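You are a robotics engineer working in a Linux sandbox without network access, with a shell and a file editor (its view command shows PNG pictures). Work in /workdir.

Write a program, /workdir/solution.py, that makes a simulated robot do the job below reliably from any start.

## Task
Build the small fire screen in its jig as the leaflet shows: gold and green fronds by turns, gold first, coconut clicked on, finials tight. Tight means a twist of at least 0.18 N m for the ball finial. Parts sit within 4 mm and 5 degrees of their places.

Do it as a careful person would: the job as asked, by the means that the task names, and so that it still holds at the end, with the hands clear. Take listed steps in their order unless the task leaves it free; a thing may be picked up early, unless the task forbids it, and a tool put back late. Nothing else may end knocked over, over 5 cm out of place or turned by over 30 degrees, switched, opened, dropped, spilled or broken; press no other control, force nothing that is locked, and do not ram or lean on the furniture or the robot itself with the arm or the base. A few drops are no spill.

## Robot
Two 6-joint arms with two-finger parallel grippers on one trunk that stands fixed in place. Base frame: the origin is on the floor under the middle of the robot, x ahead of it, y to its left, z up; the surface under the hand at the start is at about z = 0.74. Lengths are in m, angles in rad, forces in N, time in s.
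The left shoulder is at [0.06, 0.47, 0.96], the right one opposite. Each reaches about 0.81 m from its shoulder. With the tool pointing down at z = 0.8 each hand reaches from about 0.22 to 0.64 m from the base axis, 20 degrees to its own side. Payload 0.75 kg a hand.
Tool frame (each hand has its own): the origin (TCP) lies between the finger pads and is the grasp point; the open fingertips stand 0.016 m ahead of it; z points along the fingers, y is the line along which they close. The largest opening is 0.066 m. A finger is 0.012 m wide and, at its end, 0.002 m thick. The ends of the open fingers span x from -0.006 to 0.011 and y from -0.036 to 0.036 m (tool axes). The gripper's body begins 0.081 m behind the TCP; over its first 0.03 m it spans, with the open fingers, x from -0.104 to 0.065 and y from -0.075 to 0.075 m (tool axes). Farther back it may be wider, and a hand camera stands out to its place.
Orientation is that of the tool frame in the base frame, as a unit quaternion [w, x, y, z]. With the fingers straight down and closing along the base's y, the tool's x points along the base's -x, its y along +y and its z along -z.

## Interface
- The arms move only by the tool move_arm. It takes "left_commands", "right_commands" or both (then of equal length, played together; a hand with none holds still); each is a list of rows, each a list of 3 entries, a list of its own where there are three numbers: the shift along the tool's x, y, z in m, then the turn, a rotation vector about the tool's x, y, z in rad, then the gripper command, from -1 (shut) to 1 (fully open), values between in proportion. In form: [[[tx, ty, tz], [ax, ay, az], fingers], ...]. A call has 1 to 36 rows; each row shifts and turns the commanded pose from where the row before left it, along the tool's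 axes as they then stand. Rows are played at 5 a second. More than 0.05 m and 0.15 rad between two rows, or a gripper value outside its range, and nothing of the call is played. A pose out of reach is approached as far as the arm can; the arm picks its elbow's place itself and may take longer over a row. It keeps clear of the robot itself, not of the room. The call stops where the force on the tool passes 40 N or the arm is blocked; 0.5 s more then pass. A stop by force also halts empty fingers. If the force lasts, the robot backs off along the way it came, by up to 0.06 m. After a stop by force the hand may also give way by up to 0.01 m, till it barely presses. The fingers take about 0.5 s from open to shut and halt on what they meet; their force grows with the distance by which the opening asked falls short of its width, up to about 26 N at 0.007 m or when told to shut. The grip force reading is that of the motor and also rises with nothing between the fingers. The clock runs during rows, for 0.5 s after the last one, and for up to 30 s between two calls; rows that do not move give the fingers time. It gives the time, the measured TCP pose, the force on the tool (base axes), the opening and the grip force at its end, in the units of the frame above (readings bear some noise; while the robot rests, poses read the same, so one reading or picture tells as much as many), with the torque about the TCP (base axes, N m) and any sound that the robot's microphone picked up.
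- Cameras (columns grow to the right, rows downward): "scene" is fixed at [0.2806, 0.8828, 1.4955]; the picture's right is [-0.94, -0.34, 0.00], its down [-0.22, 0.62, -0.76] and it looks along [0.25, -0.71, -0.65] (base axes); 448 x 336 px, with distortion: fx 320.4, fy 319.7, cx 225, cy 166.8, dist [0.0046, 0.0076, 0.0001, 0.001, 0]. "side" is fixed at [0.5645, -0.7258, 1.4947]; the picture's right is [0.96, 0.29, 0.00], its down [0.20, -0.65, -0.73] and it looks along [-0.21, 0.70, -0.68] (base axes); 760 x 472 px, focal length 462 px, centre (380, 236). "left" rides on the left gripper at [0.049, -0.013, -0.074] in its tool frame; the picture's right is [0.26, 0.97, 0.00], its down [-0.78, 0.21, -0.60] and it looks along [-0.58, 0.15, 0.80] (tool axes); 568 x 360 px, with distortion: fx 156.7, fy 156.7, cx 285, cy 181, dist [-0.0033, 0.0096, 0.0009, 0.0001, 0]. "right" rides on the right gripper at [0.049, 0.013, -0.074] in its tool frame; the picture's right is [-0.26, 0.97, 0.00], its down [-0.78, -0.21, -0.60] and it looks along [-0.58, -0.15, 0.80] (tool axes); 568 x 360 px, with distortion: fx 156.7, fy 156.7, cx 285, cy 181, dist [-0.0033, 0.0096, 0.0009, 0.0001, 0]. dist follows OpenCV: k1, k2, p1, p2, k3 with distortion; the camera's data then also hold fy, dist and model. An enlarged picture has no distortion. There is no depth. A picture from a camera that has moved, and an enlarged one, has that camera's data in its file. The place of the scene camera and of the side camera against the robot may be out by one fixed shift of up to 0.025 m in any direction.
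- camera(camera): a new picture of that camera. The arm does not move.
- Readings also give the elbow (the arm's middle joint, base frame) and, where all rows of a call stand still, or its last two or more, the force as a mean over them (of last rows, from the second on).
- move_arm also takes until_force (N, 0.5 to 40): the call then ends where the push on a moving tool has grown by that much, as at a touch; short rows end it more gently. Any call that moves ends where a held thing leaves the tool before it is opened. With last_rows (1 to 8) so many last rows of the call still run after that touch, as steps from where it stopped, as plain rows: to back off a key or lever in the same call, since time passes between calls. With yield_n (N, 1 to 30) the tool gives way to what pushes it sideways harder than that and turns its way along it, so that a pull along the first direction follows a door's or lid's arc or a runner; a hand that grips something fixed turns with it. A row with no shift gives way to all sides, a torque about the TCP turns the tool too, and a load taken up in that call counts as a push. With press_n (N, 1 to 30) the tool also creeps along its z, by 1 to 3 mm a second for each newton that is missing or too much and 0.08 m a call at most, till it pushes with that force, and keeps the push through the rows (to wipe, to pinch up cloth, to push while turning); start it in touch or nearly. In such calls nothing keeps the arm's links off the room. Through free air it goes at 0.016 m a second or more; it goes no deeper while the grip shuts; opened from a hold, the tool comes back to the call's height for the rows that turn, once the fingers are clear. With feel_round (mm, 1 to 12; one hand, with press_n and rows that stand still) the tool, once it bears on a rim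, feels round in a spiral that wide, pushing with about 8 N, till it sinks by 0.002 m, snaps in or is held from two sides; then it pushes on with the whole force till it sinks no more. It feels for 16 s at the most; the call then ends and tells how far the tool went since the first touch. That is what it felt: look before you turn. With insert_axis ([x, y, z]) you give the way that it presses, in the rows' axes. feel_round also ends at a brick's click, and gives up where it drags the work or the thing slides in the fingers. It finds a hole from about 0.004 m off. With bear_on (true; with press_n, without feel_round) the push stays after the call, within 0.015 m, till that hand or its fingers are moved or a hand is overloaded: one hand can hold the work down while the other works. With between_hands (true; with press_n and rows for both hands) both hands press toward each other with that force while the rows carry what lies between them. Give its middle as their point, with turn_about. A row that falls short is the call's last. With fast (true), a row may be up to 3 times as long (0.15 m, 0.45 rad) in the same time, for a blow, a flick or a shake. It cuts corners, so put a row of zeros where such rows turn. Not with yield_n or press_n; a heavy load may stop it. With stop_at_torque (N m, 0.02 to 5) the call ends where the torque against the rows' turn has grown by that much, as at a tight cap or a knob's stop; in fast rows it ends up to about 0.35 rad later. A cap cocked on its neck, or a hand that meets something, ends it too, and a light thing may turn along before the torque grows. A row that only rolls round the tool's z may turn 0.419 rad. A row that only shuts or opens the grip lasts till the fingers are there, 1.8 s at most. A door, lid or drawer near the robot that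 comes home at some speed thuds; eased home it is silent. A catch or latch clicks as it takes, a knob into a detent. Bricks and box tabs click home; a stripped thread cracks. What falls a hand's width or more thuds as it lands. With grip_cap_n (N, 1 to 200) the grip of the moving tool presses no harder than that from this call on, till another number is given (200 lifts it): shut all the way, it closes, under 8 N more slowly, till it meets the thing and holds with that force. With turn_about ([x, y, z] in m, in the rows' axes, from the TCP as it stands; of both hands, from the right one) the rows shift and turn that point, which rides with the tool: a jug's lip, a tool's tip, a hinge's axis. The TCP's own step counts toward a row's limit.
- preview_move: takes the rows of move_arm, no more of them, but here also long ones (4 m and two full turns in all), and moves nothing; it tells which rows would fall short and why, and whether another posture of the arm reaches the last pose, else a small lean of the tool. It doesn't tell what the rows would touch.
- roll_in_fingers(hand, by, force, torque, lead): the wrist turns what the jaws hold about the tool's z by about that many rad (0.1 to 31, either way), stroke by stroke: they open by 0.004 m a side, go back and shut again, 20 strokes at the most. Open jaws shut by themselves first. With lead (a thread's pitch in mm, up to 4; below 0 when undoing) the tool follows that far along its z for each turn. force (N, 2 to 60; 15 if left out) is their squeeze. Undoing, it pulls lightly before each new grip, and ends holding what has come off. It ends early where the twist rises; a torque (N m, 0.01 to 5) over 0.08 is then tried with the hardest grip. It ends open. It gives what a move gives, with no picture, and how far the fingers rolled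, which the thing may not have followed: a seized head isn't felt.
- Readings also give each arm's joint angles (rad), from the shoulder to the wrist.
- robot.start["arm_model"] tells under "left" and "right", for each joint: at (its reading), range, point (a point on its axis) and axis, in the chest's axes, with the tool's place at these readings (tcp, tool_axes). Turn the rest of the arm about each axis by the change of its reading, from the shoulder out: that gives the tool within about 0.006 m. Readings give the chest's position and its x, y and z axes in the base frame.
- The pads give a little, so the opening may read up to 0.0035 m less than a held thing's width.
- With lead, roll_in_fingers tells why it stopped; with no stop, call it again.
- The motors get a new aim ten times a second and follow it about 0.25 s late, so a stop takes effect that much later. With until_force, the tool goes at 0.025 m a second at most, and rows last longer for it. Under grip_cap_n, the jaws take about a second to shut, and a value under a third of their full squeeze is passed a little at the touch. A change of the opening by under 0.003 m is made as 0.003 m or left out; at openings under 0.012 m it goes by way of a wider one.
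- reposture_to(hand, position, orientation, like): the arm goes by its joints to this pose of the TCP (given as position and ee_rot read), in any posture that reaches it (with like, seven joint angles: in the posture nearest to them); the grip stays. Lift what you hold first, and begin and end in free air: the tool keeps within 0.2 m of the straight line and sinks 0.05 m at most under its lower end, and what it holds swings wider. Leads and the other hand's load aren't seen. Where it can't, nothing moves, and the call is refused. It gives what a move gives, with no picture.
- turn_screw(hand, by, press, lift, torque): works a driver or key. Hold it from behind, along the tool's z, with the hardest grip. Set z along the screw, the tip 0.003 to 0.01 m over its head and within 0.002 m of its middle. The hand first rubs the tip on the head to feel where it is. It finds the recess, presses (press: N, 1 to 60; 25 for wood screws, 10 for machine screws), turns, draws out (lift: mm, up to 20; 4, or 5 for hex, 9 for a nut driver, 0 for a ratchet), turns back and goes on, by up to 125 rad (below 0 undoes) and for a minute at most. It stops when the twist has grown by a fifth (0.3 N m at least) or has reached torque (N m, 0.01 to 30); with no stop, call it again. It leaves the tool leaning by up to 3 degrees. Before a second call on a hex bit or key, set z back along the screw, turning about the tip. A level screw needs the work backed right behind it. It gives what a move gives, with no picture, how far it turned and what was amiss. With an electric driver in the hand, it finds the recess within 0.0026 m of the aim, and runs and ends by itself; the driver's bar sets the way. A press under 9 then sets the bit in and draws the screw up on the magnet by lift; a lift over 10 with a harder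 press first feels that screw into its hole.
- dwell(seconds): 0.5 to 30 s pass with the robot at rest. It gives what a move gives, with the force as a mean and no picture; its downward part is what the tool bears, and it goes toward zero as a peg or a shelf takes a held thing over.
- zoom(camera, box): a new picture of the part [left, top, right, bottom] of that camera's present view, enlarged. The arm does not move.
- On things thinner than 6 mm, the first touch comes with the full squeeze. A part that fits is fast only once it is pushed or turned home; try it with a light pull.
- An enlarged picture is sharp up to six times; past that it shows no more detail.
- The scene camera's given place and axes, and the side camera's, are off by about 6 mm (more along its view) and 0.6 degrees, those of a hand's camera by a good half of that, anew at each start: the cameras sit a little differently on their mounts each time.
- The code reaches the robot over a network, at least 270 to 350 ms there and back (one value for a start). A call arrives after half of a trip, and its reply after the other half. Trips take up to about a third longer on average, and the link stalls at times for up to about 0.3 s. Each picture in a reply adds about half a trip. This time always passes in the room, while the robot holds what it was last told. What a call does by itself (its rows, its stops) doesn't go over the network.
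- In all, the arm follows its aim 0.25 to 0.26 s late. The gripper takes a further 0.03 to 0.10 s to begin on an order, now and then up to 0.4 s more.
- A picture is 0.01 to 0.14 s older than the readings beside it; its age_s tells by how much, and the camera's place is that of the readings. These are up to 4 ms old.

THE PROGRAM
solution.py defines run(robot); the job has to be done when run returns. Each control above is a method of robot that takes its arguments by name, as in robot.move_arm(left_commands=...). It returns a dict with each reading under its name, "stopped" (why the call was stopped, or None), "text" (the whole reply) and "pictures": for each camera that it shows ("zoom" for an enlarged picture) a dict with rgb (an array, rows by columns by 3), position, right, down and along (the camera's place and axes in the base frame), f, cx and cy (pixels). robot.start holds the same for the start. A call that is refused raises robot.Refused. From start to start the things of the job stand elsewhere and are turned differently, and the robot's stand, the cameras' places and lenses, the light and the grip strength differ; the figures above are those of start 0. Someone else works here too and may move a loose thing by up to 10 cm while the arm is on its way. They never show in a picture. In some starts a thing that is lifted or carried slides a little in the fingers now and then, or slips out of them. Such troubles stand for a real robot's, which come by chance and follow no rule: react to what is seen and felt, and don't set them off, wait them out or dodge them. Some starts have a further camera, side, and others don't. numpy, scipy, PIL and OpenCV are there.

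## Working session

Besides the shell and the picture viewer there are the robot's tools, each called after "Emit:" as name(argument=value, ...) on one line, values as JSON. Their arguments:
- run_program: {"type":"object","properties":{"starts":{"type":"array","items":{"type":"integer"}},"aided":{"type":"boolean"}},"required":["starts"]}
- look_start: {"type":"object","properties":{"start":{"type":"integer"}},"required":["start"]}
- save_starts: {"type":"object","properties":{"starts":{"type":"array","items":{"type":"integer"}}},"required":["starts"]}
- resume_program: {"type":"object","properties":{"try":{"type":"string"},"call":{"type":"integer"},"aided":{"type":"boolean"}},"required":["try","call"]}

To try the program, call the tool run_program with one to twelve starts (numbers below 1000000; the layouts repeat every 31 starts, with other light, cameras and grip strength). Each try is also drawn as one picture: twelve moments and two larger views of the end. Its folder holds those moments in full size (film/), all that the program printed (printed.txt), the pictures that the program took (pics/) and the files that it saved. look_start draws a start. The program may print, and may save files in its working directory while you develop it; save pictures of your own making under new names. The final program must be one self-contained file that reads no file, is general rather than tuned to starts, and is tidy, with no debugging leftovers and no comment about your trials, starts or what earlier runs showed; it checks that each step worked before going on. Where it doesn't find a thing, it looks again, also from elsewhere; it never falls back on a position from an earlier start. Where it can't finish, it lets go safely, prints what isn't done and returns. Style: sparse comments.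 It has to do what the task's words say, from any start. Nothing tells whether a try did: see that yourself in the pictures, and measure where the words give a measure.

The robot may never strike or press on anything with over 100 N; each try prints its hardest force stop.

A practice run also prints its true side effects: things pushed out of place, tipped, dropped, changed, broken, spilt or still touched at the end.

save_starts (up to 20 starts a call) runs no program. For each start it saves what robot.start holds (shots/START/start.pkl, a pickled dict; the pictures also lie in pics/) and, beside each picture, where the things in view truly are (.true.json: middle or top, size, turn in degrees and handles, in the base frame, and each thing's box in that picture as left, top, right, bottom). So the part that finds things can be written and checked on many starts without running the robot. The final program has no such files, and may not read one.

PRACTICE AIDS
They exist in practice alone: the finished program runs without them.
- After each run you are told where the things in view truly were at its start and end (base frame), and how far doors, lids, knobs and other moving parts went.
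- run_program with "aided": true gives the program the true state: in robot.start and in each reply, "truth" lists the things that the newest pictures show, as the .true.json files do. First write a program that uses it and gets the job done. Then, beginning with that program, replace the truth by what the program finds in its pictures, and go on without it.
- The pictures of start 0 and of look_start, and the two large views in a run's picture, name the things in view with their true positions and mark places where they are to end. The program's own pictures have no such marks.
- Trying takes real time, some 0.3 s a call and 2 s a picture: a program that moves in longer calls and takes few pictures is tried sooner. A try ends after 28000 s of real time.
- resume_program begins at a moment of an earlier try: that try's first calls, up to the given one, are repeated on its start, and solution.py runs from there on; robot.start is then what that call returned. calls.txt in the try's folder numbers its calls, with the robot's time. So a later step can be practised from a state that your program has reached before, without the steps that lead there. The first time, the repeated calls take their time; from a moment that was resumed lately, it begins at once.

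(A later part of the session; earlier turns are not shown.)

```bash
cd /workdir; cat src/a_geom.py src/b_models.py src/f_scene.py
```

```text
"""Builds the small fire screen in its jig with two arms, guided by shape models fitted to the pictures."""
import itertools
from collections import Counter
from contextlib import suppress
from functools import cached_property

import cv2
import numpy as np
from scipy.interpolate import CubicSpline
from scipy.sparse.csgraph import dijkstra
from scipy.spatial import ConvexHull
from scipy.spatial.distance import cdist
from scipy.spatial.transform import Rotation

TABLE_Z = 0.74
MM = 0.001
DEG = np.pi / 180
EX, EY, EZ = np.eye(3)
OTHER, TABLE, WOOD, DARK, STEEL, WHITE, COPPER, BRASS, BRONZE, GOLD, GREEN, ROBOT, MESH = range(13)


# ---------------------------------------------------------------- geometry

def norm(v):
    return np.sqrt(np.sum(np.square(v), axis=-1))


def unit(v):
    return np.asarray(v, float) / (norm(v)[..., None] + 1e-12)


def cross(a, b):
    a, b = np.asarray(a), np.asarray(b)
    return a[..., [1, 2, 0]] * b[..., [2, 0, 1]] - a[..., [2, 0, 1]] * b[..., [1, 2, 0]]


def wrap(a):
    return (a + np.pi) % (2 * np.pi) - np.pi


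def rot(w):
    return cv2.Rodrigues(np.array(w, float))[0]


def rotvec(R):
    return Rotation.from_matrix(R[..., :3, :3]).as_rotvec()


def axis_rot(axis, a):
    a = np.asarray(a, float)
    i, j = (axis + 1) % 3, (axis + 2) % 3
    R = np.zeros(a.shape + (3, 3))
    R[..., axis, axis] = 1
    R[..., i, i] = R[..., j, j] = np.cos(a)
    R[..., j, i] = np.sin(a)
    R[..., i, j] = -R[..., j, i]
    return R


def rx(a):
    return axis_rot(0, a)


def ry(a):
    return axis_rot(1, a)


def rz(a):
    return axis_rot(2, a)


def pose(R=np.eye(3), p=(0, 0, 0)):
    R, p = np.asarray(R), np.asarray(p)
    M = np.zeros(np.broadcast_shapes(R.shape[:-2], p.shape[:-1]) + (4, 4))
    M[..., :3, :3], M[..., :3, 3], M[..., 3, 3] = R, p, 1
    return M


def shift(x=0.0, y=0.0, z=0.0):
    return pose(p=(x, y, z))


def inv(M):
    Rt = np.swapaxes(M[..., :3, :3], -1, -2)
    return pose(Rt, -(Rt @ M[..., :3, 3:])[..., 0])


def apply(M, X):
    X = np.asarray(X)
    if M.ndim == 2:
        return X @ M[:3, :3].T + M[:3, 3]
    return X @ np.swapaxes(M[..., :3, :3], -1, -2) + M[..., None, :3, 3]


def square_up(R):
    u, _, vt = np.linalg.svd(R)
    return u @ vt


def turn_about(w, point):
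    R = rot(w)
    return pose(R, point - R @ point)


def yaw_of(M):
    return np.arctan2(M[1, 0] - M[0, 1], M[0, 0] + M[1, 1])


def tilt_of(M):
    return np.arccos(np.clip(M[..., 2, 2], -1, 1))


def blend(A, B, t):
    return pose(rot(t * rotvec(B[:3, :3] @ A[:3, :3].T)) @ A[:3, :3], (1 - t) * A[:3, 3] + t * B[:3, 3])


# ---------------------------------------------------------------- shapes (given in mm)

class Loft:
    """A solid spanned by rings of equally many corners; convex between neighbouring rings."""

    def __init__(self, rings, material, weight=1.0):
        self.rings, self.material, self.weight = np.array(rings, float), material, weight

    def at(self, x=0, y=0, z=0, R=np.eye(3)):
        return Loft(self.rings @ R.T + [x, y, z], self.material, self.weight)

    def normals(self):
        r = self.rings
        nxt, mid = np.roll(r, -1, 1), r.mean(1, keepdims=True)
        side = unit(cross(nxt[1:] - r[:-1], r[1:] - nxt[:-1]))
        cap = unit(cross(r - mid, nxt - mid).sum(1))
        sense = np.sign(np.sum(cap[1:] * np.diff(mid[:, 0], axis=0)))
        return side * sense, cap * sense

    def edges(self):
        r, (side, cap) = self.rings, self.normals()
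        faces = np.concatenate([0 * side[:1] - cap[0], side, 0 * side[:1] + cap[-1]])
        along = np.stack([r[:-1], r[1:], np.roll(side, 1, 1), side], 2).reshape(-1, 4, 3)
        around = np.stack([r, np.roll(r, -1, 1), faces[:-1], faces[1:]], 2).reshape(-1, 4, 3)
        return np.concatenate([along, around])

    def facets(self):
        r = self.rings
        r = np.concatenate([0 * r[:1] + r[0].mean(0), r, 0 * r[:1] + r[-1].mean(0)]) * MM
        nxt = np.roll(r, -1, 1)
        return np.stack([r[:-1], nxt[:-1], r[1:], nxt[:-1], nxt[1:], r[1:]], 2).reshape(-1, 3, 3)

    def cells(self):
        side, cap = self.normals()
        for i in range(len(side)):
            corners = self.rings[i:i + 2].reshape(-1, 3) * MM
            if np.ptp(corners @ cap[i]) > 0.05 * MM:
                n = np.concatenate([side[i], [-cap[i], cap[i + 1]]])
                yield np.column_stack([n, (corners @ n.T).max(0)]), corners, self.material


SIDES = 18


def ring(r, centre, n=SIDES):
    a = np.arange(n) * 2 * np.pi / n
    return 1.007 * r * np.column_stack([np.cos(a), np.sin(a), 0 * a]) + centre


def lathe(material, *profile, n=SIDES, weight=1.0):
    return Loft([ring(r, (0, 0, z), n) for r, z in profile], material, weight)


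def rod(material, r, z0, z1, **options):
    return lathe(material, (r, z0), (r, z1), **options)


def spline(stations, count):
    return CubicSpline(np.linspace(0, 1, len(stations)), stations)(np.linspace(0, 1, count))


def bends(path):
    heading = np.gradient(path, axis=0)
    return rx(np.arctan2(-heading[:, 1], heading[:, 2]))


def tube(material, path, turns, radii, n=SIDES):
    return Loft([ring(r, 0, n) @ R.T + p for p, R, r in zip(path, turns, radii)], material)


def square(material, *profile):
    return Loft([[(h, h, z), (-h, h, z), (-h, -h, z), (h, -h, z)] for h, z in profile], material)


def prism(material, axis, ends, outline, weight=1.0):
    return Loft([np.insert(np.array(outline, float), axis, e, axis=1) for e in ends], material, weight)


def box(material, x0, x1, y0, y1, z0, z1, weight=1.0):
    return prism(material, 2, (z0, z1), [(x0, y0), (x1, y0), (x1, y1), (x0, y1)], weight)


def slab(material, hx, hy, z0, z1, weight=1.0):
    return box(material, -hx, hx, -hy, hy, z0, z1, weight)


def mirrored(axis, *lofts):
    return [*lofts] + [s.at(R=np.diag(1 - 2 * np.eye(3)[axis])) for s in lofts]


class Shape:
    """Edges for fitting to pictures and convex cells for sight lines and clearances, in m."""

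    def __init__(self, lofts):
        self.lofts = lofts
        edges = [s.edges() for s in lofts]
        counts = [len(e) for e in edges]
        e = np.concatenate(edges)
        self.a, self.b, self.n1, self.n2 = e[:, 0] * MM, e[:, 1] * MM, e[:, 2], e[:, 3]
        self.material = np.repeat([s.material for s in lofts], counts)
        self.weight = np.repeat([s.weight for s in lofts], counts)
        self.sharp = np.sum(self.n1 * self.n2, 1) < np.cos(50 * DEG)
        self.d1, self.d2 = np.sum(self.n1 * self.a, 1), np.sum(self.n2 * self.a, 1)
        planes, corners, materials = zip(*[c for s in lofts for c in s.cells()])
        self.planes = np.array([p[np.arange(SIDES + 2) % len(p)] for p in planes])
        self.low, self.high = np.array([c.min(0) for c in corners]), np.array([c.max(0) for c in corners])
        self.centre = (self.low + self.high) / 2
        self.radius = np.array([norm(c - m).max() for c, m in zip(corners, self.centre)])
        self.cell_material = np.array(materials)
        self.corners = np.concatenate(corners)
        self.middle = (self.low.min(0) + self.high.max(0)) / 2
        self.half = (self.high.max(0) - self.low.min(0)) / 2
        self.reach = norm(self.corners - self.middle).max()

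    def surface(self, count):
        """Points spread over the surface, and their materials."""
        facets = [s.facets() for s in self.lofts]
        f, rng = np.concatenate(facets), np.random.default_rng(0)
        area = np.cumsum(norm(cross(f[:, 1] - f[:, 0], f[:, 2] - f[:, 0])))
        i = np.searchsorted(area, (np.arange(count) + 0.5) / count * area[-1])
        materials = np.repeat([s.material for s in self.lofts], [len(k) for k in facets])
        return np.sum(f[i] * rng.dirichlet(np.ones(3), count)[..., None], 1), materials[i]

    def outline(self, eye):
        """Edges that show from this point, and for each whether it borders on the background."""
        f1, f2 = self.n1 @ eye > self.d1, self.n2 @ eye > self.d2
        index = np.flatnonzero(((f1 != f2) | (f1 & self.sharp)) & (self.weight > 0))
        return index, (f1 != f2)[index]

    def cast(self, eye, rays, grow=0.0):
        """Distance along unit rays to the first hit, and the material there."""
        depth, material = np.full(len(rays), np.inf), np.zeros(len(rays), int)
        with np.errstate(divide='ignore', invalid='ignore'):
            t0, t1 = ((self.middle + s * (self.half + grow + 1e-4) - eye) / rays for s in (-1, 1))
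            near = np.flatnonzero(np.maximum(np.minimum(t0, t1).max(1), 0) < np.maximum(t0, t1).min(1))
            to = self.centre - eye
            i, c = np.nonzero((rays[near] @ to.T) ** 2 > np.sum(to * to, 1) - (self.radius + 2 * abs(grow)) ** 2)
            if len(i) == 0:
                return depth, material
            i = near[i]
            rate = (self.planes[c, :, :3] @ rays[i, :, None])[..., 0]
            t = (self.planes[..., 3] + grow - self.planes[..., :3] @ eye)[c] / rate
        enter = np.where(rate < 0, t, -np.inf).max(1)
        hit = np.flatnonzero((enter < np.where(rate >= 0, t, np.inf).min(1)) & (enter > 0))
        hit = hit[np.argsort(-enter[hit])]
        depth[i[hit]], material[i[hit]] = enter[hit], self.cell_material[c[hit]]
        return depth, material

    def distance(self, X, limit):
        """Roughly the signed distance of points from the solid, capped at limit."""
        limit = np.broadcast_to(limit, len(X))
        out = np.array(limit, float)
        near = np.flatnonzero((np.abs(X - self.middle) - self.half).max(1) < limit)
        Y = X[near]
        d2 = np.sum(Y * Y, 1)[:, None] - 2 * Y @ self.centre.T + np.sum(self.centre ** 2, 1)
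        i, c = np.nonzero(d2 < (self.radius + limit[near, None]) ** 2)
        boxed = norm(np.maximum(np.maximum(self.low[c] - Y[i], Y[i] - self.high[c]), 0))
        keep = boxed < limit[near[i]]
        i, c, boxed = i[keep], c[keep], boxed[keep]
        d = ((self.planes[c, :, :3] @ Y[i, :, None])[..., 0] - self.planes[c, :, 3]).max(1)
        np.minimum.at(out, near[i], np.where(boxed > 0, np.maximum(d, boxed), d))
        return out


class Cover:
    """A few balls that cover a shape and stand out by at most excess(centre), each with the surface points in it."""

    def __init__(self, shape, excess):
        X, rng = shape.surface(1200)[0], np.random.default_rng(0)
        neighbours = np.argsort(cdist(X, X), 1)
        centres = np.concatenate([X[::3], (X + X[neighbours[np.arange(len(X)), rng.integers(150, size=len(X))]]) / 2])
        self.grain = 0.6 * norm(X - X[neighbours[:, 1]]).mean()
        X = np.concatenate([X, np.linspace(shape.a[shape.sharp], shape.b[shape.sharp], 7).reshape(-1, 3)])
        radii = excess(centres) - shape.distance(centres, 0.01)
        covers, chosen, members = cdist(centres, X) < radii[:, None], [], []
        while covers.any():
            chosen.append(covers.sum(1).argmax())
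            inside = covers[chosen[-1]]
            members.append(np.resize(rng.permutation(X[inside]), (40, 3)))
            X, covers = X[~inside], covers[:, ~inside]
        self.centres, self.radii, self.members = centres[chosen], radii[chosen], np.array(members)
def jig_shape():
    side = prism(STEEL, 0, (50.0, 76.1), [(4.0, 10), (11.3, 10), (10.8, 28.7), (9.1, 30.6), (4.4, 24.7)])
    end = prism(STEEL, 1, np.array([-1, 1]) * 11.2, [(76, 10), (85.1, 10), (85.1, 28.8), (81.0, 28.6), (75.5, 15.7)])
    bolt = rod(STEEL, 5.4, 10, 13.8, weight=1 / 2).at(74.1, 120.0)
    corner = [s.at(y=160) for s in mirrored(1, side) + [end]] + [bolt]
    return [slab(DARK, 89.8, 189.8, 0, 9.1), slab(WHITE, 10.9, 49.7, 9, 10.2).at(-74.0),
            *mirrored(0, *mirrored(1, *corner))]


def rail_rack_shape():
    posts = [rod(WOOD, 10.9, 18, 35, weight=1 / 2), rod(WOOD, 5.3, 35, 67.4, weight=1 / 2)]
    return [slab(WOOD, 62.6, 179.2, 0, 18), rod(WOOD, 9.0, 18, 34, weight=1 / 2).at(3, -88),
            *mirrored(0, *mirrored(1, *[s.at(45, 160) for s in posts]))]


def frond_posts():
    return [s.at(x) for x, top in FROND_POSTS
            for s in (rod(WOOD, 9.0, 18, top), square(WOOD, (7 / 2, top), (7 / 2, top + 12.7)))]


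def gold_rack_shape():
    return [box(WOOD, -192.5, 126.7, -19.2, 119.1, 0, 18), slab(WOOD, 11.4, 11.3, 18, 39.9).at(-168.1, 30.1),
            *frond_posts()]


def green_rack_shape():
    return [box(WOOD, -122.5, 126.6, -119.1, 19.3, 0, 18), *frond_posts()]


def foot_rack_shape():
    cleats = mirrored(1, slab(WOOD, 12.6, 3.3, 18, 31.7, weight=1 / 2).at(63.0, 8.2))
    cleats = mirrored(1, *[s.at(y=27.5) for s in mirrored(0, *cleats)])
    return [box(WOOD, -249.6, 54.5, -51.9, 51.8, 0, 18), *[s.at(-160.0) for s in cleats],
            *[rod(WOOD, 5, 18, 38, weight=0).at(x, y) for x, y in UPRIGHT_PEGS]]


def panel_rack_shape():
    cheeks = mirrored(1, box(WOOD, 70.5, 109.8, 3.4, 15.3, 18, 54.6, weight=1 / 2))
    return [slab(WOOD, 154.7, 44.3, 0, 18), *mirrored(0, *cheeks)]


def easel_shape():
    sheet = box(WHITE, 0, 2, -210, 210, 0, 297, weight=0.4).at(z=3, R=ry(30.5 * DEG))
    apron = [box(TABLE, -30, 0, -212, 212, -1, 0, 0), *mirrored(1, box(TABLE, -30, 150, 212, 290, -1, 0, 0))]
    return [sheet, *apron]


def room_shape():
    table, stand = box(TABLE, 150, 1500, -1500, 1500, 500, 740), box(ROBOT, -500, 200, -800, 800, 500, 840)
    return [table, stand, box(OTHER, 940, 1500, -1500, 1500, 500, 2000), box(ROBOT, -500, 110, -90, 90, 500, 2000)]


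def rail_body():
    h = 24.2
    eye = lathe(COPPER, (7.5, 0), (12.5, 0), (12.5, h), (7.5, h)).at(y=160)
    return [*mirrored(1, eye), rod(COPPER, 10.9, -152, 152).at(z=h / 2, R=rx(90 * DEG))]


def channel(root, flare, lip):
    side = 5.7
    outline = [(3, root), (side, root), (side, lip), (5.6, lip), (3, flare)]
    return mirrored(0, prism(BRASS, 1, (-140, 140), outline))


def socketed_rail_shape():
    top = 28.8
    socket = [rod(COPPER, 12.4, -1.6, top), square(COPPER, (27 / 4, top), (27 / 4, top + 1 / 50)), box(COPPER, 10, 34, -5.9, 5.6, 6.9, 16.9)]
    return [*rail_body(), *channel(21, 37.9, 43.1), *[s.at(-42.1, -88.0) for s in socket]]


def plain_rail_shape():
    return [*rail_body(), *channel(3, -6, -11)]


def foot_shape():
    def arc(half, rise, t):
        angle = 2 * np.arctan(rise / half)
        r = half / np.sin(angle)
        return r * np.sin(t * angle), rise - r + r * np.cos(t * angle)
    h, r, rings = 3.8, 6.4, []
    for t in np.linspace(-1, 1, 13):
        (x0, z0), (x1, z1) = arc(64.0, 24.4, t), arc(75.4, 33.5, t)
        rings.append([(x0, -h, z0), (x0, h, z0), (x1, h, z1 + 5.2), (x1, -h, z1 + 5.3)])
    return [Loft(rings, BRONZE), rod(BRONZE, 11.9, 33.7, 42.7), lathe(BRASS, (r, 43), (r, 91.0), (4.9, 94))]


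def trunk_shape():
    lean, top, tenon, spindle = 29.9, 97.8, 5.1, 3.6
    s = spline([(0, 0, 0, 11.3), (0, 1.3, 20, 11.1), (0, 7.6, 40, 10.6), (0, 16.6, 60, 10.2), (0, 27.2, 80, 9.7), (0, lean, top, 10.4)], 9)
    turns = bends(s[:, :3])
    turns[[0, -1]] = np.eye(3)
    head = [square(BRASS, (spindle, 99), (spindle, 162.2)), lathe(BRASS, (4.0, 162), (1.6, 170.0), (1.0, 170.4))]
< truncated lines 390-443 >
...-75, -58, 0)]


def palm_shape():
    return [box(ROBOT, -21, 21, -76, 76, -104, -73, 0), box(ROBOT, -40, 31, -26, 26, -135, -85, 0),
            box(ROBOT, -112, -62, -25, 25, -140, -95, 0), box(ROBOT, -62, -40, -13, 13, -135, -112, 0),
            box(ROBOT, 30, 66, -26, 26, -96, -71, 0), rod(ROBOT, 38, -225, -135, n=8, weight=0)]
# ---------------------------------------------------------------- the scene

WORKSPACE = np.array([(0.15, -0.85), (0.9, 0.9)])
TAKEN = MESH + 1
AROUND = range(0, 360, 20)


def colour_votes():
    """How much a pixel's label speaks for a material; the second half is for pixels that a known thing accounts for."""
    votes = 2 * np.eye(TAKEN) - 1
    votes[:, OTHER], votes[OTHER], votes[MESH] = -0.3, 0, -0.1
    for a, b, vote in [(COPPER, BRONZE, 0.9), (BRASS, GOLD, 0.6), (BRASS, WOOD, -0.6), (DARK, ROBOT, 0.5),
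                       (DARK, STEEL, 0.5), (STEEL, ROBOT, 0.5), (MESH, BRASS, 1), (WHITE, DARK, 0), (WHITE, STEEL, 0.7)]:
        votes[a, b] = votes[b, a] = vote
    return np.hstack([votes, np.minimum(votes, -0.1)]).astype(np.float32)


VOTES = colour_votes()
SHOWN_AS = (((VOTES[:, :TAKEN] > 0) | (np.arange(TAKEN) == WHITE)[:, None]) @ 2 ** np.arange(TAKEN)).astype(np.uint16)


class Body(Frame):
    """A thing in the room; fixtures stand flat on the table and face the robot."""

    def __init__(self, belief, name, shape):
        super().__init__(belief, None, belief.add(np.eye(4), 0), shape=shape)
        self.name, self.found, self.wobble = name, False, doubt((0, 0, 0.02), (0.1, 0.1, 0))
        self.dots, self.stands = shape.surface(60)[0], False

    @property
    def known(self):
        return self.found and getattr(self.parent, 'known', True)

    @property
    def middle(self):
        return apply(self.pose, self.shape.middle)

    def resting_poses(self, rng, count):
        return pose(rz(rng.uniform(-0.7, 0.7, count)), TABLE_Z * EZ)

    def looseness(self):
        """Deviations of a first guess at the pose, in degrees and mm along the base axes."""
        return np.array([0, 0, 2.5]), np.array([6, 6, 0])


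class Part(Body):
    """A loose thing, with the places where it may be held."""

    def __init__(self, belief, name, shape, weight=0, holds=(), stands=False):
        super().__init__(belief, name, shape)
        self.stands, self.cocks, self.sunk, self.shunned, self.last_rest = stands, 'frond' in name, 0.0, [], None
        self.laying_cost = {'foot': 2, 'trunk': 2, 'finial': 2, 'coconut': 2, 'upright': 12, 'plain rail': 30}.get(name, np.inf)
        X = shape.middle + shape.half * np.random.default_rng(0).uniform(-1, 1, (8000, 3))
        self.weight, self.holds, self.balance = weight, holds, X[shape.distance(X, MM) < 0.3 * MM].mean(0)

    @cached_property
    def cover(self):
        return Cover(self.shape, lambda X: 9 * MM if self.shape.half[2] > 0.1 < self.shape.half[0] else 3 * MM)

    @cached_property
    def grasps(self):
        """Tool poses in the part's frame: all ways of coming at each hold."""
        tables = []
        for frame, width, azimuths, depths, cost in self.holds:
            pitches = pose(ry(np.arange(0, 360, 12 if azimuths is AROUND else 6 if len(azimuths) > 2 else 3) * DEG))
            for depth in depths:
                G = (frame @ pose(rz(np.array(azimuths) * DEG)))[:, None] @ pitches @ shift(-3 * MM, 0, -depth * MM)
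                G = G.reshape(-1, 4, 4)
                same = np.ones(len(G))
                tables.append(Rows(pose=G, width=same * width * MM, point=np.outer(same, frame[:3, 3]),
                                   cost=same * (cost + 0.04 * abs(depth - depths[0]))))
        return Rows.join(tables)

    def lead(self, grip, angle):
        """A tilt that lets the hub of a frond held by its blade run ahead upward, so that it does not lock on its post."""
        lever = grip.point * (1, 1, 0)
        return turn_about(self.cocks * (norm(lever) > 0.015) * angle * cross(EZ, unit(lever)), 4 * MM * EZ)

    def resting_poses(self, rng, count):
        faces = ConvexHull(self.shape.corners - self.balance).equations
        down = faces[:, :3]
        down = down[(-faces[:, 3:] * down @ down.T + faces[:, 3]).max(1) < 0.1 * MM]
        down = down[rng.integers(len(down), size=count)]
        R = rz(rng.uniform(-np.pi, np.pi, count)) @ ry(np.arctan2(norm(down[:, :2]), -down[:, 2]))
        R = R @ rz(-np.arctan2(down[:, 1], down[:, 0]))
        height = TABLE_Z + rng.choice([0, 0, 9, 18], count) * MM - (R[:, 2] @ self.shape.corners.T).min(1)
        return pose(R, height[:, None] * EZ)

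    def rests_well(self, M):
        return M[:, 2, 2] > 0.99 if self.stands else np.abs(M[:, 2, 2]) < 0.7

    def looseness(self):
        return np.array([4, 4, 5]), np.array([3, 3, 3])


class Clues:
    """The colour labels of a view, marked where known things hide or account for them."""

    def __init__(self, view, solids):
        self.view, self.C, self.stride = view, view.frame.pose, 3
        grid = np.moveaxis(np.indices(view.labels[::3, ::3].shape)[::-1], 0, -1) * 3 + 1.0
        self.rays = view.rays(grid) @ self.C[:3, :3].T
        self.depth, self.labels = np.full(grid.shape[:2], np.inf), view.labels.copy()
        self.add(solids)

    def add(self, solids):
        depth, material, _ = (v.reshape(self.depth.shape) for v in first_hits(solids, self.C[:3, 3], self.rays.reshape(-1, 3)))
        self.depth = np.minimum(self.depth, depth)
        alike = SHOWN_AS[material]
        for axis in (0, 1):
            alike = alike.repeat(3, axis)
            alike = alike | np.roll(alike, 2, axis) | np.roll(alike, -2, axis)
        rows, columns = self.labels.shape
        taken = (alike[:rows, :columns] >> self.view.labels) & 1 > 0
        self.labels[taken] = self.view.labels[taken] + TAKEN

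    def votes(self, X, materials, table):
        local = apply(inv(self.C).astype(np.float32), X)
        uv = self.view.project(local)
        u, v = np.clip(uv + 0.5, 0, self.view.size - 1).astype(int).T
        shown = self.view.inside(uv) & (norm(local) < self.depth[v // 3, u // 3] + 8 * MM)
        return table[materials, self.labels[v, u]] * shown

    def sightings(self, material, heights, rng):
        """Points at these heights that random free pixels of this colour may show."""
        v, u = np.nonzero((VOTES[material] > 0.55)[self.labels])
        if len(u) == 0:
            return np.zeros((len(heights), 3))
        i = rng.integers(len(u), size=len(heights))
        rays = self.view.rays(np.stack([u[i], v[i]], -1)) @ self.C[:3, :3].T
        return self.C[:3, 3] + rays * (heights[:, None] - self.C[2, 3]) / np.minimum(rays[:, 2:], -1e-3)


def in_workspace(X):
    return ((X[..., :2] > WORKSPACE[0]) & (X[..., :2] < WORKSPACE[1])).all(-1)


def as_solids(frames):
    return [(f.shape, f.pose, -0.15 * MM if isinstance(f, Body) else 1.2 * MM) for f in frames]


def table_pixels(view):
    C, uv = view.frame.pose, np.indices(view.size // 5).reshape(2, -1).T * 5
    rays = view.rays(uv) @ C[:3, :3].T
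    X = C[:3, 3] + rays * (TABLE_Z - C[2, 3]) / np.minimum(rays[:, 2:], -1e-3)
    free = np.isinf(first_hits(as_solids(view.robot), C[:3, 3], rays)[0])
    u, v = uv[free & (np.abs(X[:, :2] - (0.5, 0)) < (0.2, 0.55)).all(1)].T
    return view.rgb[v, u]


class Scene:
    def __init__(self):
        self.belief, self.bodies, self.rng = Belief(), [], np.random.default_rng(0)
        self.ground = Frame(self.belief, None, offset=np.eye(4))

    def known(self):
        return [b for b in self.bodies if b.known]

    def family(self, body):
        return [body] + [k for b in self.bodies if b.parent is body and b.found for k in self.family(b)]

    def edges(self, view, bodies, most=150):
        """For each body in view, its visible edge points and its twist against the camera per error."""
        solids = [(b.shape, b.pose, -0.15 * MM) for b in bodies]
        solids += as_solids([f for f in self.known() + view.robot if f not in bodies])
        p, camera = visible_points(view, view.frame.pose, solids, range(len(bodies)), 4, most), view.frame.rates()
        return [(b, p[p.solid == k], b.rates() - camera) for k, b in enumerate(bodies) if np.sum(p.solid == k) > 2]

    def fit(self, views, bodies, tries=24, shrink=1.0):
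        """Aligns the bodies' edges with the pictures; tells the share of each outline that was found, and its length."""
        belief, start, modes = self.belief, self.belief.values, None
        widest, matches = np.inf, {b: (0.0, 0.0) for b in bodies}
        while widest > 6:
            seen = [(view, *e) for view in views for e in self.edges(view, bodies)]
            if not seen:
                belief.values = start
                return matches
            if modes is None:
                modes = belief.modes(np.concatenate([rates for *_, rates in seen]))
                z = np.zeros(modes.shape[1])
            widest = 0
            for view, _, p, rates in seen:
                p.J = p.rate @ (rates @ modes)
                reach = 2.5 * shrink * np.percentile(norm(p.J), 80)
                p.offset, p.score, p.noise = edge_candidates(view, p, np.hypot(reach, 3 + 2 * np.median(p.noise)))
                widest = max(widest, reach)
            p = Rows.join([p for _, _, p, _ in seen])
            data = p.J, p.offset + (p.J @ z)[:, None], p.score, p.weight, p.noise
            if shrink == 1:
                z = search(*data, self.rng, tries)
            z, H, like = climb(*data, z[None], [min(0.04, 0.25 * shrink) * k * norm(p.J) for k in (2, 1, 0.5, 0)])
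            belief.nudge(start, modes @ z)
            shrink /= 4
        belief.P += modes @ (np.linalg.inv(H) - np.eye(len(z))) @ modes.T
        for k, body in enumerate(bodies):
            rim = (p.solid == k) & p.rim
            if rim.any():
                matches[body] = np.average(like[rim] > 0.1, weights=p.span[rim]), p.span[rim].sum()
        self.last = seen, like  #dev
        return matches

    def guesses(self, body, clues, count=3):
        """The poses of a body, with what rides on it, that best agree with the colours seen."""
        rng, home = self.rng, inv(body.pose)
        samples = [(k, *k.shape.surface(80 if k is body else 80 // len(self.family(body)))) for k in self.family(body)]
        points = np.concatenate([apply(home @ k.pose, X) for k, X, _ in samples])
        materials = np.concatenate([m for *_, m in samples])
        table = np.where(VOTES[materials].max(0) > 0.8, np.maximum(VOTES, 0), VOTES)

        def merit(M):
            X, m = apply(M, points).reshape(-1, 3).astype(np.float32), np.tile(materials, len(M))
            return sum(c.votes(X, m, table) for c in clues).reshape(len(M), -1).mean(1) - 9 * ~in_workspace(M[:, :3, 3])

        M = body.resting_poses(rng, 3000).repeat(8, 0)
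        pick, source = rng.integers(len(points), size=len(M)), rng.integers(len(clues), size=len(M))
        X = (M[:, :3, :3] @ points[pick, :, None])[..., 0] + M[:, :3, 3]
        spots = X.copy()
        for k, material in itertools.product(range(len(clues)), set(materials)):
            i = (source == k) & (materials[pick] == material)
            spots[i] = clues[k].sightings(material, X[i, 2], rng)
        M[:, :2, 3] += (spots - X)[:, :2]
        chance = np.maximum(sum(c.votes(spots, materials[pick], table) for c in clues) * in_workspace(spots), 0.01) ** 3
        M = M[rng.choice(len(M), 1500, replace=False, p=chance / chance.sum())]
        score, (turn, move) = merit(M), body.looseness()
        for keep, step in zip(np.geomspace(60, 8, 14).astype(int), np.geomspace(2, 0.25, 14)):
            best = np.argsort(-score)[:keep]
            M, score, n = M[best], score[best], 240 // keep
            middle = apply(M, body.shape.middle[None])
            R = Rotation.from_rotvec(rng.normal(size=(keep * n, 3)) * turn * DEG * step).as_matrix().reshape(keep, n, 3, 3)
            trial = pose(R, middle + rng.normal(size=(keep, n, 3)) * move * MM * step) @ pose(p=-middle) @ M[:, None]
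            s = merit(trial.reshape(-1, 4, 4)).reshape(keep, n)
            better = s.max(1) > score
            M[better], score[better] = trial[np.arange(keep), s.argmax(1)][better], s.max(1)[better]
            X = apply(M, points[::8])
            twins = norm(X[:, None] - X).mean(-1) < 0.15 * body.shape.reach
            score[(twins & (score > score[:, None])).any(1)] = -np.inf
        self.scores = [(round(float(score[i]), 1), (M[i, :3, 3] * 1e3).astype(int).tolist()) for i in np.argsort(-score)[:count]]  #dev
        return [(M[i], score[i]) for i in np.argsort(-score)[:count] if score[i] > max(0, 0.6 * score.max())]

    def try_pose(self, body, M, views):
        """Fits a body from a guess; returns how well it matches and the belief that would follow."""
        state, (turn, move) = self.belief.state(), body.looseness()
        covariance = doubt(turn, move, pose(M[:3, :3].T, body.shape.middle))
        body.put(self.ground, M, covariance)
        share, length = overall(self.fit(views, self.family(body), 40))
        if not self.known():
            self.belief.retract(body.slot, M, covariance)
        outcome = self.belief.state()
        self.belief.restore(state)
        return share, length, outcome

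    def find(self, body, clues, least, shortest, hunches=()):
        poses = [M for M, _ in self.guesses(body, clues, 2)] + list(hunches)
        trials = [self.try_pose(body, M, [c.view for c in clues]) for M in poses]
        share, length, outcome = max(trials, key=lambda t: (t[0] - 0.4) * t[1], default=(0, 0, None))
        note('find', body.name, [np.round(t[:2], 2) for t in trials], self.scores)  #dev
        body.found = share > least and length > shortest
        if body.found:
            self.belief.restore(outcome)
            for c in clues:
                c.add(as_solids(self.family(body)))

    def register(self, views, landmarks):
        """Calibrates arms and cameras on the landmarks, view by view; returns the views that agree."""
        agreed = []
        for view in views + views:
            if view in agreed:
                continue
            if self.known():
                state = self.belief.state()
                share, length = overall(self.fit([view], self.known(), 60))
                note('register', view.camera, round(share, 2), round(length))  #dev
                if share < 0.55 or length < 250:
                    self.belief.restore(state)
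                    continue
            agreed = agreed + [view] if self.known() else [view]
            for body in landmarks:
                if not body.found:
                    self.find(body, self.clues(agreed), 0.65, 500)
        return agreed

    def clues(self, views):
        return [Clues(view, as_solids(self.known() + view.robot)) for view in views]


def overall(matches):
    share, length = np.array(list(matches.values())).T
    return share @ length / (length.sum() + 1e-9), length.sum()
```

```bash
cd /workdir; sed -n 88,152p src/b_models.py; cat src/h_kit.py
```

```text
    lean, top, tenon, spindle = 29.9, 97.8, 5.1, 3.6
    s = spline([(0, 0, 0, 11.3), (0, 1.3, 20, 11.1), (0, 7.6, 40, 10.6), (0, 16.6, 60, 10.2), (0, 27.2, 80, 9.7), (0, lean, top, 10.4)], 9)
    turns = bends(s[:, :3])
    turns[[0, -1]] = np.eye(3)
    head = [square(BRASS, (spindle, 99), (spindle, 162.2)), lathe(BRASS, (4.0, 162), (1.6, 170.0), (1.0, 170.4))]
    return [tube(COPPER, s[:, :3], turns, s[:, 3]), square(BRASS, (3.9, -26.5), (tenon, -24.5), (tenon, 1)), *[p.at(y=lean) for p in head]]


def frond_shape(kind, side):
    s = spline(FROND_RIBS[kind], 9)
    path, turns = s[:, :3], bends(s[:, :3])
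    blade = [np.array([(0, w, 0), (-1 / 2, 0, 0), (0, -w, 0), (1 / 2, 0, 0)]) @ R.T + p for p, R, w in zip(path, turns, s[:, 3])]
    colour, stalk = GOLD if side > 0 else GREEN, np.array([(0, 8, 4), path[0]])
    r = 10.4
    lofts = [rod(colour, r, 0, 8), square(colour, (15 / 4, 8), (15 / 4, 8 + 1 / 50)), tube(colour, stalk, bends(stalk), [2.4] * 2, 8),
             Loft(blade, colour, 2 / 5), tube(OTHER, path, turns, [1] * 8, 8)]
    return [s.at(R=np.diag([1, side, 1])) for s in lofts]


def upright_shape():
    r, thread = 6.7, 4.2
    return [rod(COPPER, 10.8, 0, 201.4), lathe(BRASS, (r, 203), (r, 220.7), (3.9, 226.7)),
            lathe(BRASS, (thread, 224), (thread, 234), (3, 235))]


def finial_shape():
    r, z = 13.3, 27.6
    ball = [(r * np.sin(a), z - r * np.cos(a)) for a in np.arange(30, 180, 16) * DEG]
    return [rod(BRASS, 10.1, 0, 13.0), lathe(BRASS, (9.0, 10), (7.0, 17), weight=0), lathe(BRASS, *ball)]


def coconut_shape():
    return [rod(BRONZE, 9.3, 0, 7.1),
            lathe(BRONZE, (9.1, 7), (10.7, 11), (11.0, 15), (10.5, 19), (7.5, 23), (5.1, 26.0))]


def panel_shape():
    w, h, t, bar = 146, 202, 2.4, 7.2
    return [slab(BRASS, w, t, 0, bar), slab(BRASS, w, t, h - bar, h), slab(MESH, w - 2, 1, 2, h - 2, weight=0),
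            *mirrored(0, box(BRASS, w - bar, w, -t, t, 0, h))]


FROND_POSTS = [(102.0, 107.7), (34.0, 72.6), (-34.0, 37.5), (-102.0, 37.5)]
FROND_RIBS = [
    [(-3.5, 19.1, 0.9, 8.5), (-7.7, 34.9, -10.5, 15.9), (-10.9, 46.8, -32.3, 13.2), (-11.7, 52.1, -53.8, 8.5), (-12.7, 50.7, -78.2, 2.0)],
    [(4.0, 21.1, 3.8, 5.2), (6.6, 33.8, 5.6, 14.0), (8.8, 63.7, -1.3, 14.4), (8.8, 90.1, -19.5, 9.1), (7.6, 107.2, -42.6, 1.9)],
    [(-3.5, 20.1, 5.3, 7.5), (-7.4, 41.6, 16.1, 14.4), (-10.7, 64.4, 25.9, 12.3), (-12.1, 88.5, 26.8, 8.7), (-12.0, 112.6, 14.1, 1.8)],
    [(4.0, 20.0, 9.3, 6.2), (8.5, 33.9, 30.5, 13.5), (9.5, 46.2, 52.7, 11.0), (9.3, 57.8, 66.4, 7.1), (8.4, 74.6, 76.6, 1.8)]]
UPRIGHT_PEGS = [(-25, 27.5), (25, -27.5)]


def finger_shape():
    def level(z, x0, x1, y0, y1):
        inner = (15.5 - z) * 92 / 1000
        return [(x0, inner, z), (x1, inner, z), (x1, y1, z), (x0, y0, z)]
    knuckle = level(-36, -18.9, 19.4, 23.5, 22.6)
    return [Loft([level(15.3, -1.4, 8.7, 1.1, 1.0), knuckle], ROBOT),
            Loft([knuckle, level(-43, -24, 26, 27, 27), level(-51, -29, 29, 28, 28), level(-60, -28, 24, 28, 28)], ROBOT, 0),
            box(ROBOT, -22, 20, 5, 29, -75, -58, 0)]


def palm_shape():
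    return [box(ROBOT, -21, 21, -76, 76, -104, -73, 0), box(ROBOT, -40, 31, -26, 26, -135, -85, 0),
            box(ROBOT, -112, -62, -25, 25, -140, -95, 0), box(ROBOT, -62, -40, -13, 13, -135, -112, 0),
            box(ROBOT, 30, 66, -26, 26, -96, -71, 0), rod(ROBOT, 38, -225, -135, n=8, weight=0)]
# ---------------------------------------------------------------- the kit

FROND_KINDS = 'drooping', 'arching', 'rising', 'upright'
SPINDLE_Y, TRUNK_TOP, SPINDLE_TOP, HUB = 29.9, 98.7, 170.4, 8.0


def at(x=0.0, y=0.0, z=0.0, R=np.eye(3)):
    return pose(R, np.array([x, y, z]) * MM)


def about(*azimuths):
    return [a + half for a in azimuths for half in (0, 180)]


def foot_holds():
    return [(at(z=70), 12.8, AROUND, (2, 10), 0), (at(z=83), 12.8, AROUND, (2, 10), 0.4), (at(z=38), 23.8, AROUND, (8,), 0.5),
            *[(at(x, 0, 26), 7.6, (0, 180), (9,), 1) for x in (-30, 30)]]


def rail_holds():
    return [(at(0, y, 12.1, rx(90 * DEG)), 21.8, about(*range(54, 127, 12)), (2, 7), abs(y) / 100) for y in range(-75, 76, 15)]


def trunk_holds():
    flats = about(0, 15, 75, 90, 105, 165)
    stations = [(0, 8, 2, 22.5), (1.3, 20, 11, 22.2), (7.6, 40, 21, 21.2), (16.6, 60, 28, 20.4), (27.2, 80, 23, 19.4)]
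    return [*[(at(0, y, z, rx(-lean * DEG)), width, AROUND, (4, 11), max(40 - z, 0) / 20) for y, z, lean, width in stations],
            (at(z=-16), 10.2, flats, (11,), 2),
            *[(at(0, SPINDLE_Y, z), 7.2, flats, (10,), 2) for z in (108, 125)]]


def frond_holds(kind, side):
    rib = spline(FROND_RIBS[kind], 9)[:, :3] * (1, side, 1)
    holds = [(at(z=HUB - 1.2), 20.8, about(*range(50, 131, 10)), (10,), 0), (at(z=HUB / 2, R=rx(90 * DEG)), HUB, (0, 180), (8, 13), 2)]
    for k in range(1, 6):
        along = unit(rib[k + 1] - rib[k - 1])
        across = unit(cross(EX, along))
        holds.append((at(*rib[k], np.column_stack([across, cross(along, across), along])), 5, (0, 180), (6,), 4 + 0.6 * k))
    return holds


def upright_holds():
    return [(at(z=z), 21.6, AROUND, (2,), abs(z - 110) / 200) for z in (50, 90, 130, 180)]


def panel_holds():
    return [(at(x, 0, 198.4), 4.8, (0, 180), (0, 7), abs(x) / 100) for x in (-140, -30, -20, -10, 0, 10, 20, 30, 140)]


class Seat:
    """A place in the screen: what goes there, on which hosts, and how far it slides down to get there."""
    most_visits, strictness = 3, (1, 1)

    def __init__(self, name, hosts, offset, symmetry, depth):
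        self.name, self.hosts, self.offset, self.depth, self.part = name, hosts, offset, depth * MM, None
        self.spins, self.visits = pose(rz(np.arange(symmetry) * 2 * np.pi / symmetry)), 0

    def pose(self, height=0.0):
        ends = [(host.part.pose if host.part else host.pose()) @ self.offset @ shift(z=height) for host in self.hosts]
        if len(ends) == 1:
            return ends[0]
        left, right = (M[:3, 3] for M in ends)
        y = unit(left - right)
        x = unit(cross(y, EZ))
        return pose(np.column_stack([x, y, cross(x, y)]), (left + right) / 2)

    def targets(self):
        return self.pose() @ self.spins

    def approach(self):
        """Moves of the seated part to the poses by which it comes, the nearest first."""
        return np.array([shift(-8 * MM * (len(self.hosts) - 1), 0, self.depth + 10 * MM)])

    def way(self):
        """All moves of the seated part that the hand must be able to make."""
        return np.concatenate([upward(self.depth + 3 * MM), self.approach()])

    def misfit(self, M):
        """Height of a pose above the seat, its distance from the seat's axis, and its turn."""
        D = inv(self.pose()) @ M
        turn = tilt_of(D) if len(self.spins) > 2 else norm(rotvec(D @ self.spins)).min()
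        return D[2, 3], norm(D[:2, 3] * self.strictness), turn

    def fits(self, M, within=None):
        """Whether a pose is in line with the seat and no higher above it than within, or than pictures can tell."""
        (height, aside, turn), droops = self.misfit(M), 'frond' in self.name
        return height < (within or (3.5 + 2 * droops) * MM) and aside < 3.5 * MM and turn < (11 + 5 * droops) * DEG

    def bears(self, part):
        """Whether a part has been left partway in, and is better pushed on than drawn out."""
        return part.known and isinstance(part.parent, Body) and self.visits < self.most_visits and self.fits(part.pose, self.depth + MM)


class PanelSeat(Seat):
    most_visits, strictness = 0, (0.4, 0.8)

    def targets(self):
        """The panel may lean toward the robot where the arm would not reach otherwise."""
        return np.concatenate([self.pose() @ pose(rx(-lean * DEG)) @ self.spins for lean in range(10)])

    def approach(self):
        """The panel slides in between the left upright and the tree, and then turns into line."""
        pivot = apply(self.pose(), 0.04 * EX)
        turns = [shift(z=self.depth + lift * MM) @ turn_about(yaw * DEG * EZ, pivot) for yaw, lift in ((7, 9), (20, 35))]
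        return np.array(turns + [pose(p=rz(20 * DEG) @ EY * d) @ turns[-1] for d in (0.05, 0.12, 0.2, 0.31)])


class FinialSeat(Seat):
    most_visits, strictness = np.inf, (0.6, 0.6)

    def way(self):
        strokes = [turn_about(a * DEG * EZ, self.pose()[:3, 3]) for a in (18, 36, 18, 0, -18, -36)]
        return np.concatenate([super().way(), strokes])


def stock(scene):
    """Adds fixtures and parts to the scene, the racked ones in their places on the racks."""
    def fixture(name, lofts):
        scene.bodies.append(Body(scene.belief, name, Shape(lofts)))
        return scene.bodies[-1]

    def part(name, lofts, weight, holds, rack=None, place=None, sunk=0, stands=False):
        new = Part(scene.belief, name, Shape(lofts), weight, holds, stands)
        if rack:
            new.put(rack, place, doubt(0.4, 0.3))
            new.found, new.sunk = True, sunk * MM
        scene.bodies.append(new)

    rack = fixture('rail rack', rail_rack_shape())
    scene.jig = fixture('jig', jig_shape())
    part('socketed rail', socketed_rail_shape(), 4.2, rail_holds(), rack, at(45, 0, 35), 33)
    part('plain rail', plain_rail_shape(), 3.1, rail_holds(), rack, at(-45, 0, 35), 33)
    for colour, side, lofts in (('green', -1, green_rack_shape()), ('gold', 1, gold_rack_shape())):
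        rack = fixture(colour + ' rack', lofts)
        for kind, (x, z) in enumerate(FROND_POSTS):
            place = at(x, 0, z + 0.4, rx(-side * 2.5 * DEG))
            part(f'{FROND_KINDS[kind]} {colour} frond', frond_shape(kind, side), 0.2, frond_holds(kind, side), rack, place, 13)
    rack = fixture('foot rack', foot_rack_shape())
    for x, y in UPRIGHT_PEGS:
        part('upright', upright_shape(), 2.0, upright_holds(), rack, at(x, y, 18), 22, stands=True)
    part('panel', panel_shape(), 5.8, panel_holds(), fixture('panel rack', panel_rack_shape()), at(z=18), 37)
    fixture('easel', easel_shape())
    part('trunk', trunk_shape(), 1.4, trunk_holds())
    for _ in range(2):
        part('foot', foot_shape(), 2.4, foot_holds())
    for _ in range(2):
        part('finial', finial_shape(), 0.4, [(at(z=27.6), 26.6, AROUND, (4,), 0)], stands=True)
    part('coconut', coconut_shape(), 0.2, [(at(z=15), 22, AROUND, (6, 11), 0)], stands=True)


def leaflet(jig):
    """The seats in the order of assembly."""
    base = Seat('jig', [], None, 1, 0)
    base.part = jig
    feet = [Seat('foot', [base], at(0, y, 8.6), 2, 22) for y in (160, -160)]
    rail = Seat('socketed rail', feet, at(z=44.2), 1, 50)
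    trunk = Seat('trunk', [rail], at(-42.1, -88, 28.8), 1, 27)
    names = [f'{kind} {colour} frond' for kind in FROND_KINDS for colour in ('gold', 'green')] + ['coconut']
    heights = TRUNK_TOP + HUB * np.arange(9)
    tree = [Seat(name, [trunk], at(0, SPINDLE_Y, z), 18 if name == 'coconut' else 1, SPINDLE_TOP - z)
            for name, z in zip(names, heights)]
    uprights = [Seat('upright', [foot], at(z=68.4), 18, 26) for foot in feet]
    panel = PanelSeat('panel', [rail], at(z=22.4, R=rz(90 * DEG)), 2, 20)
    top = Seat('plain rail', uprights, at(z=201.4), 2, 34)
    finials = [FinialSeat('finial', [upright], at(z=227.5), 18, 8) for upright in uprights]
    return [*feet, rail, trunk, *tree, *uprights, panel, top, *finials]
```

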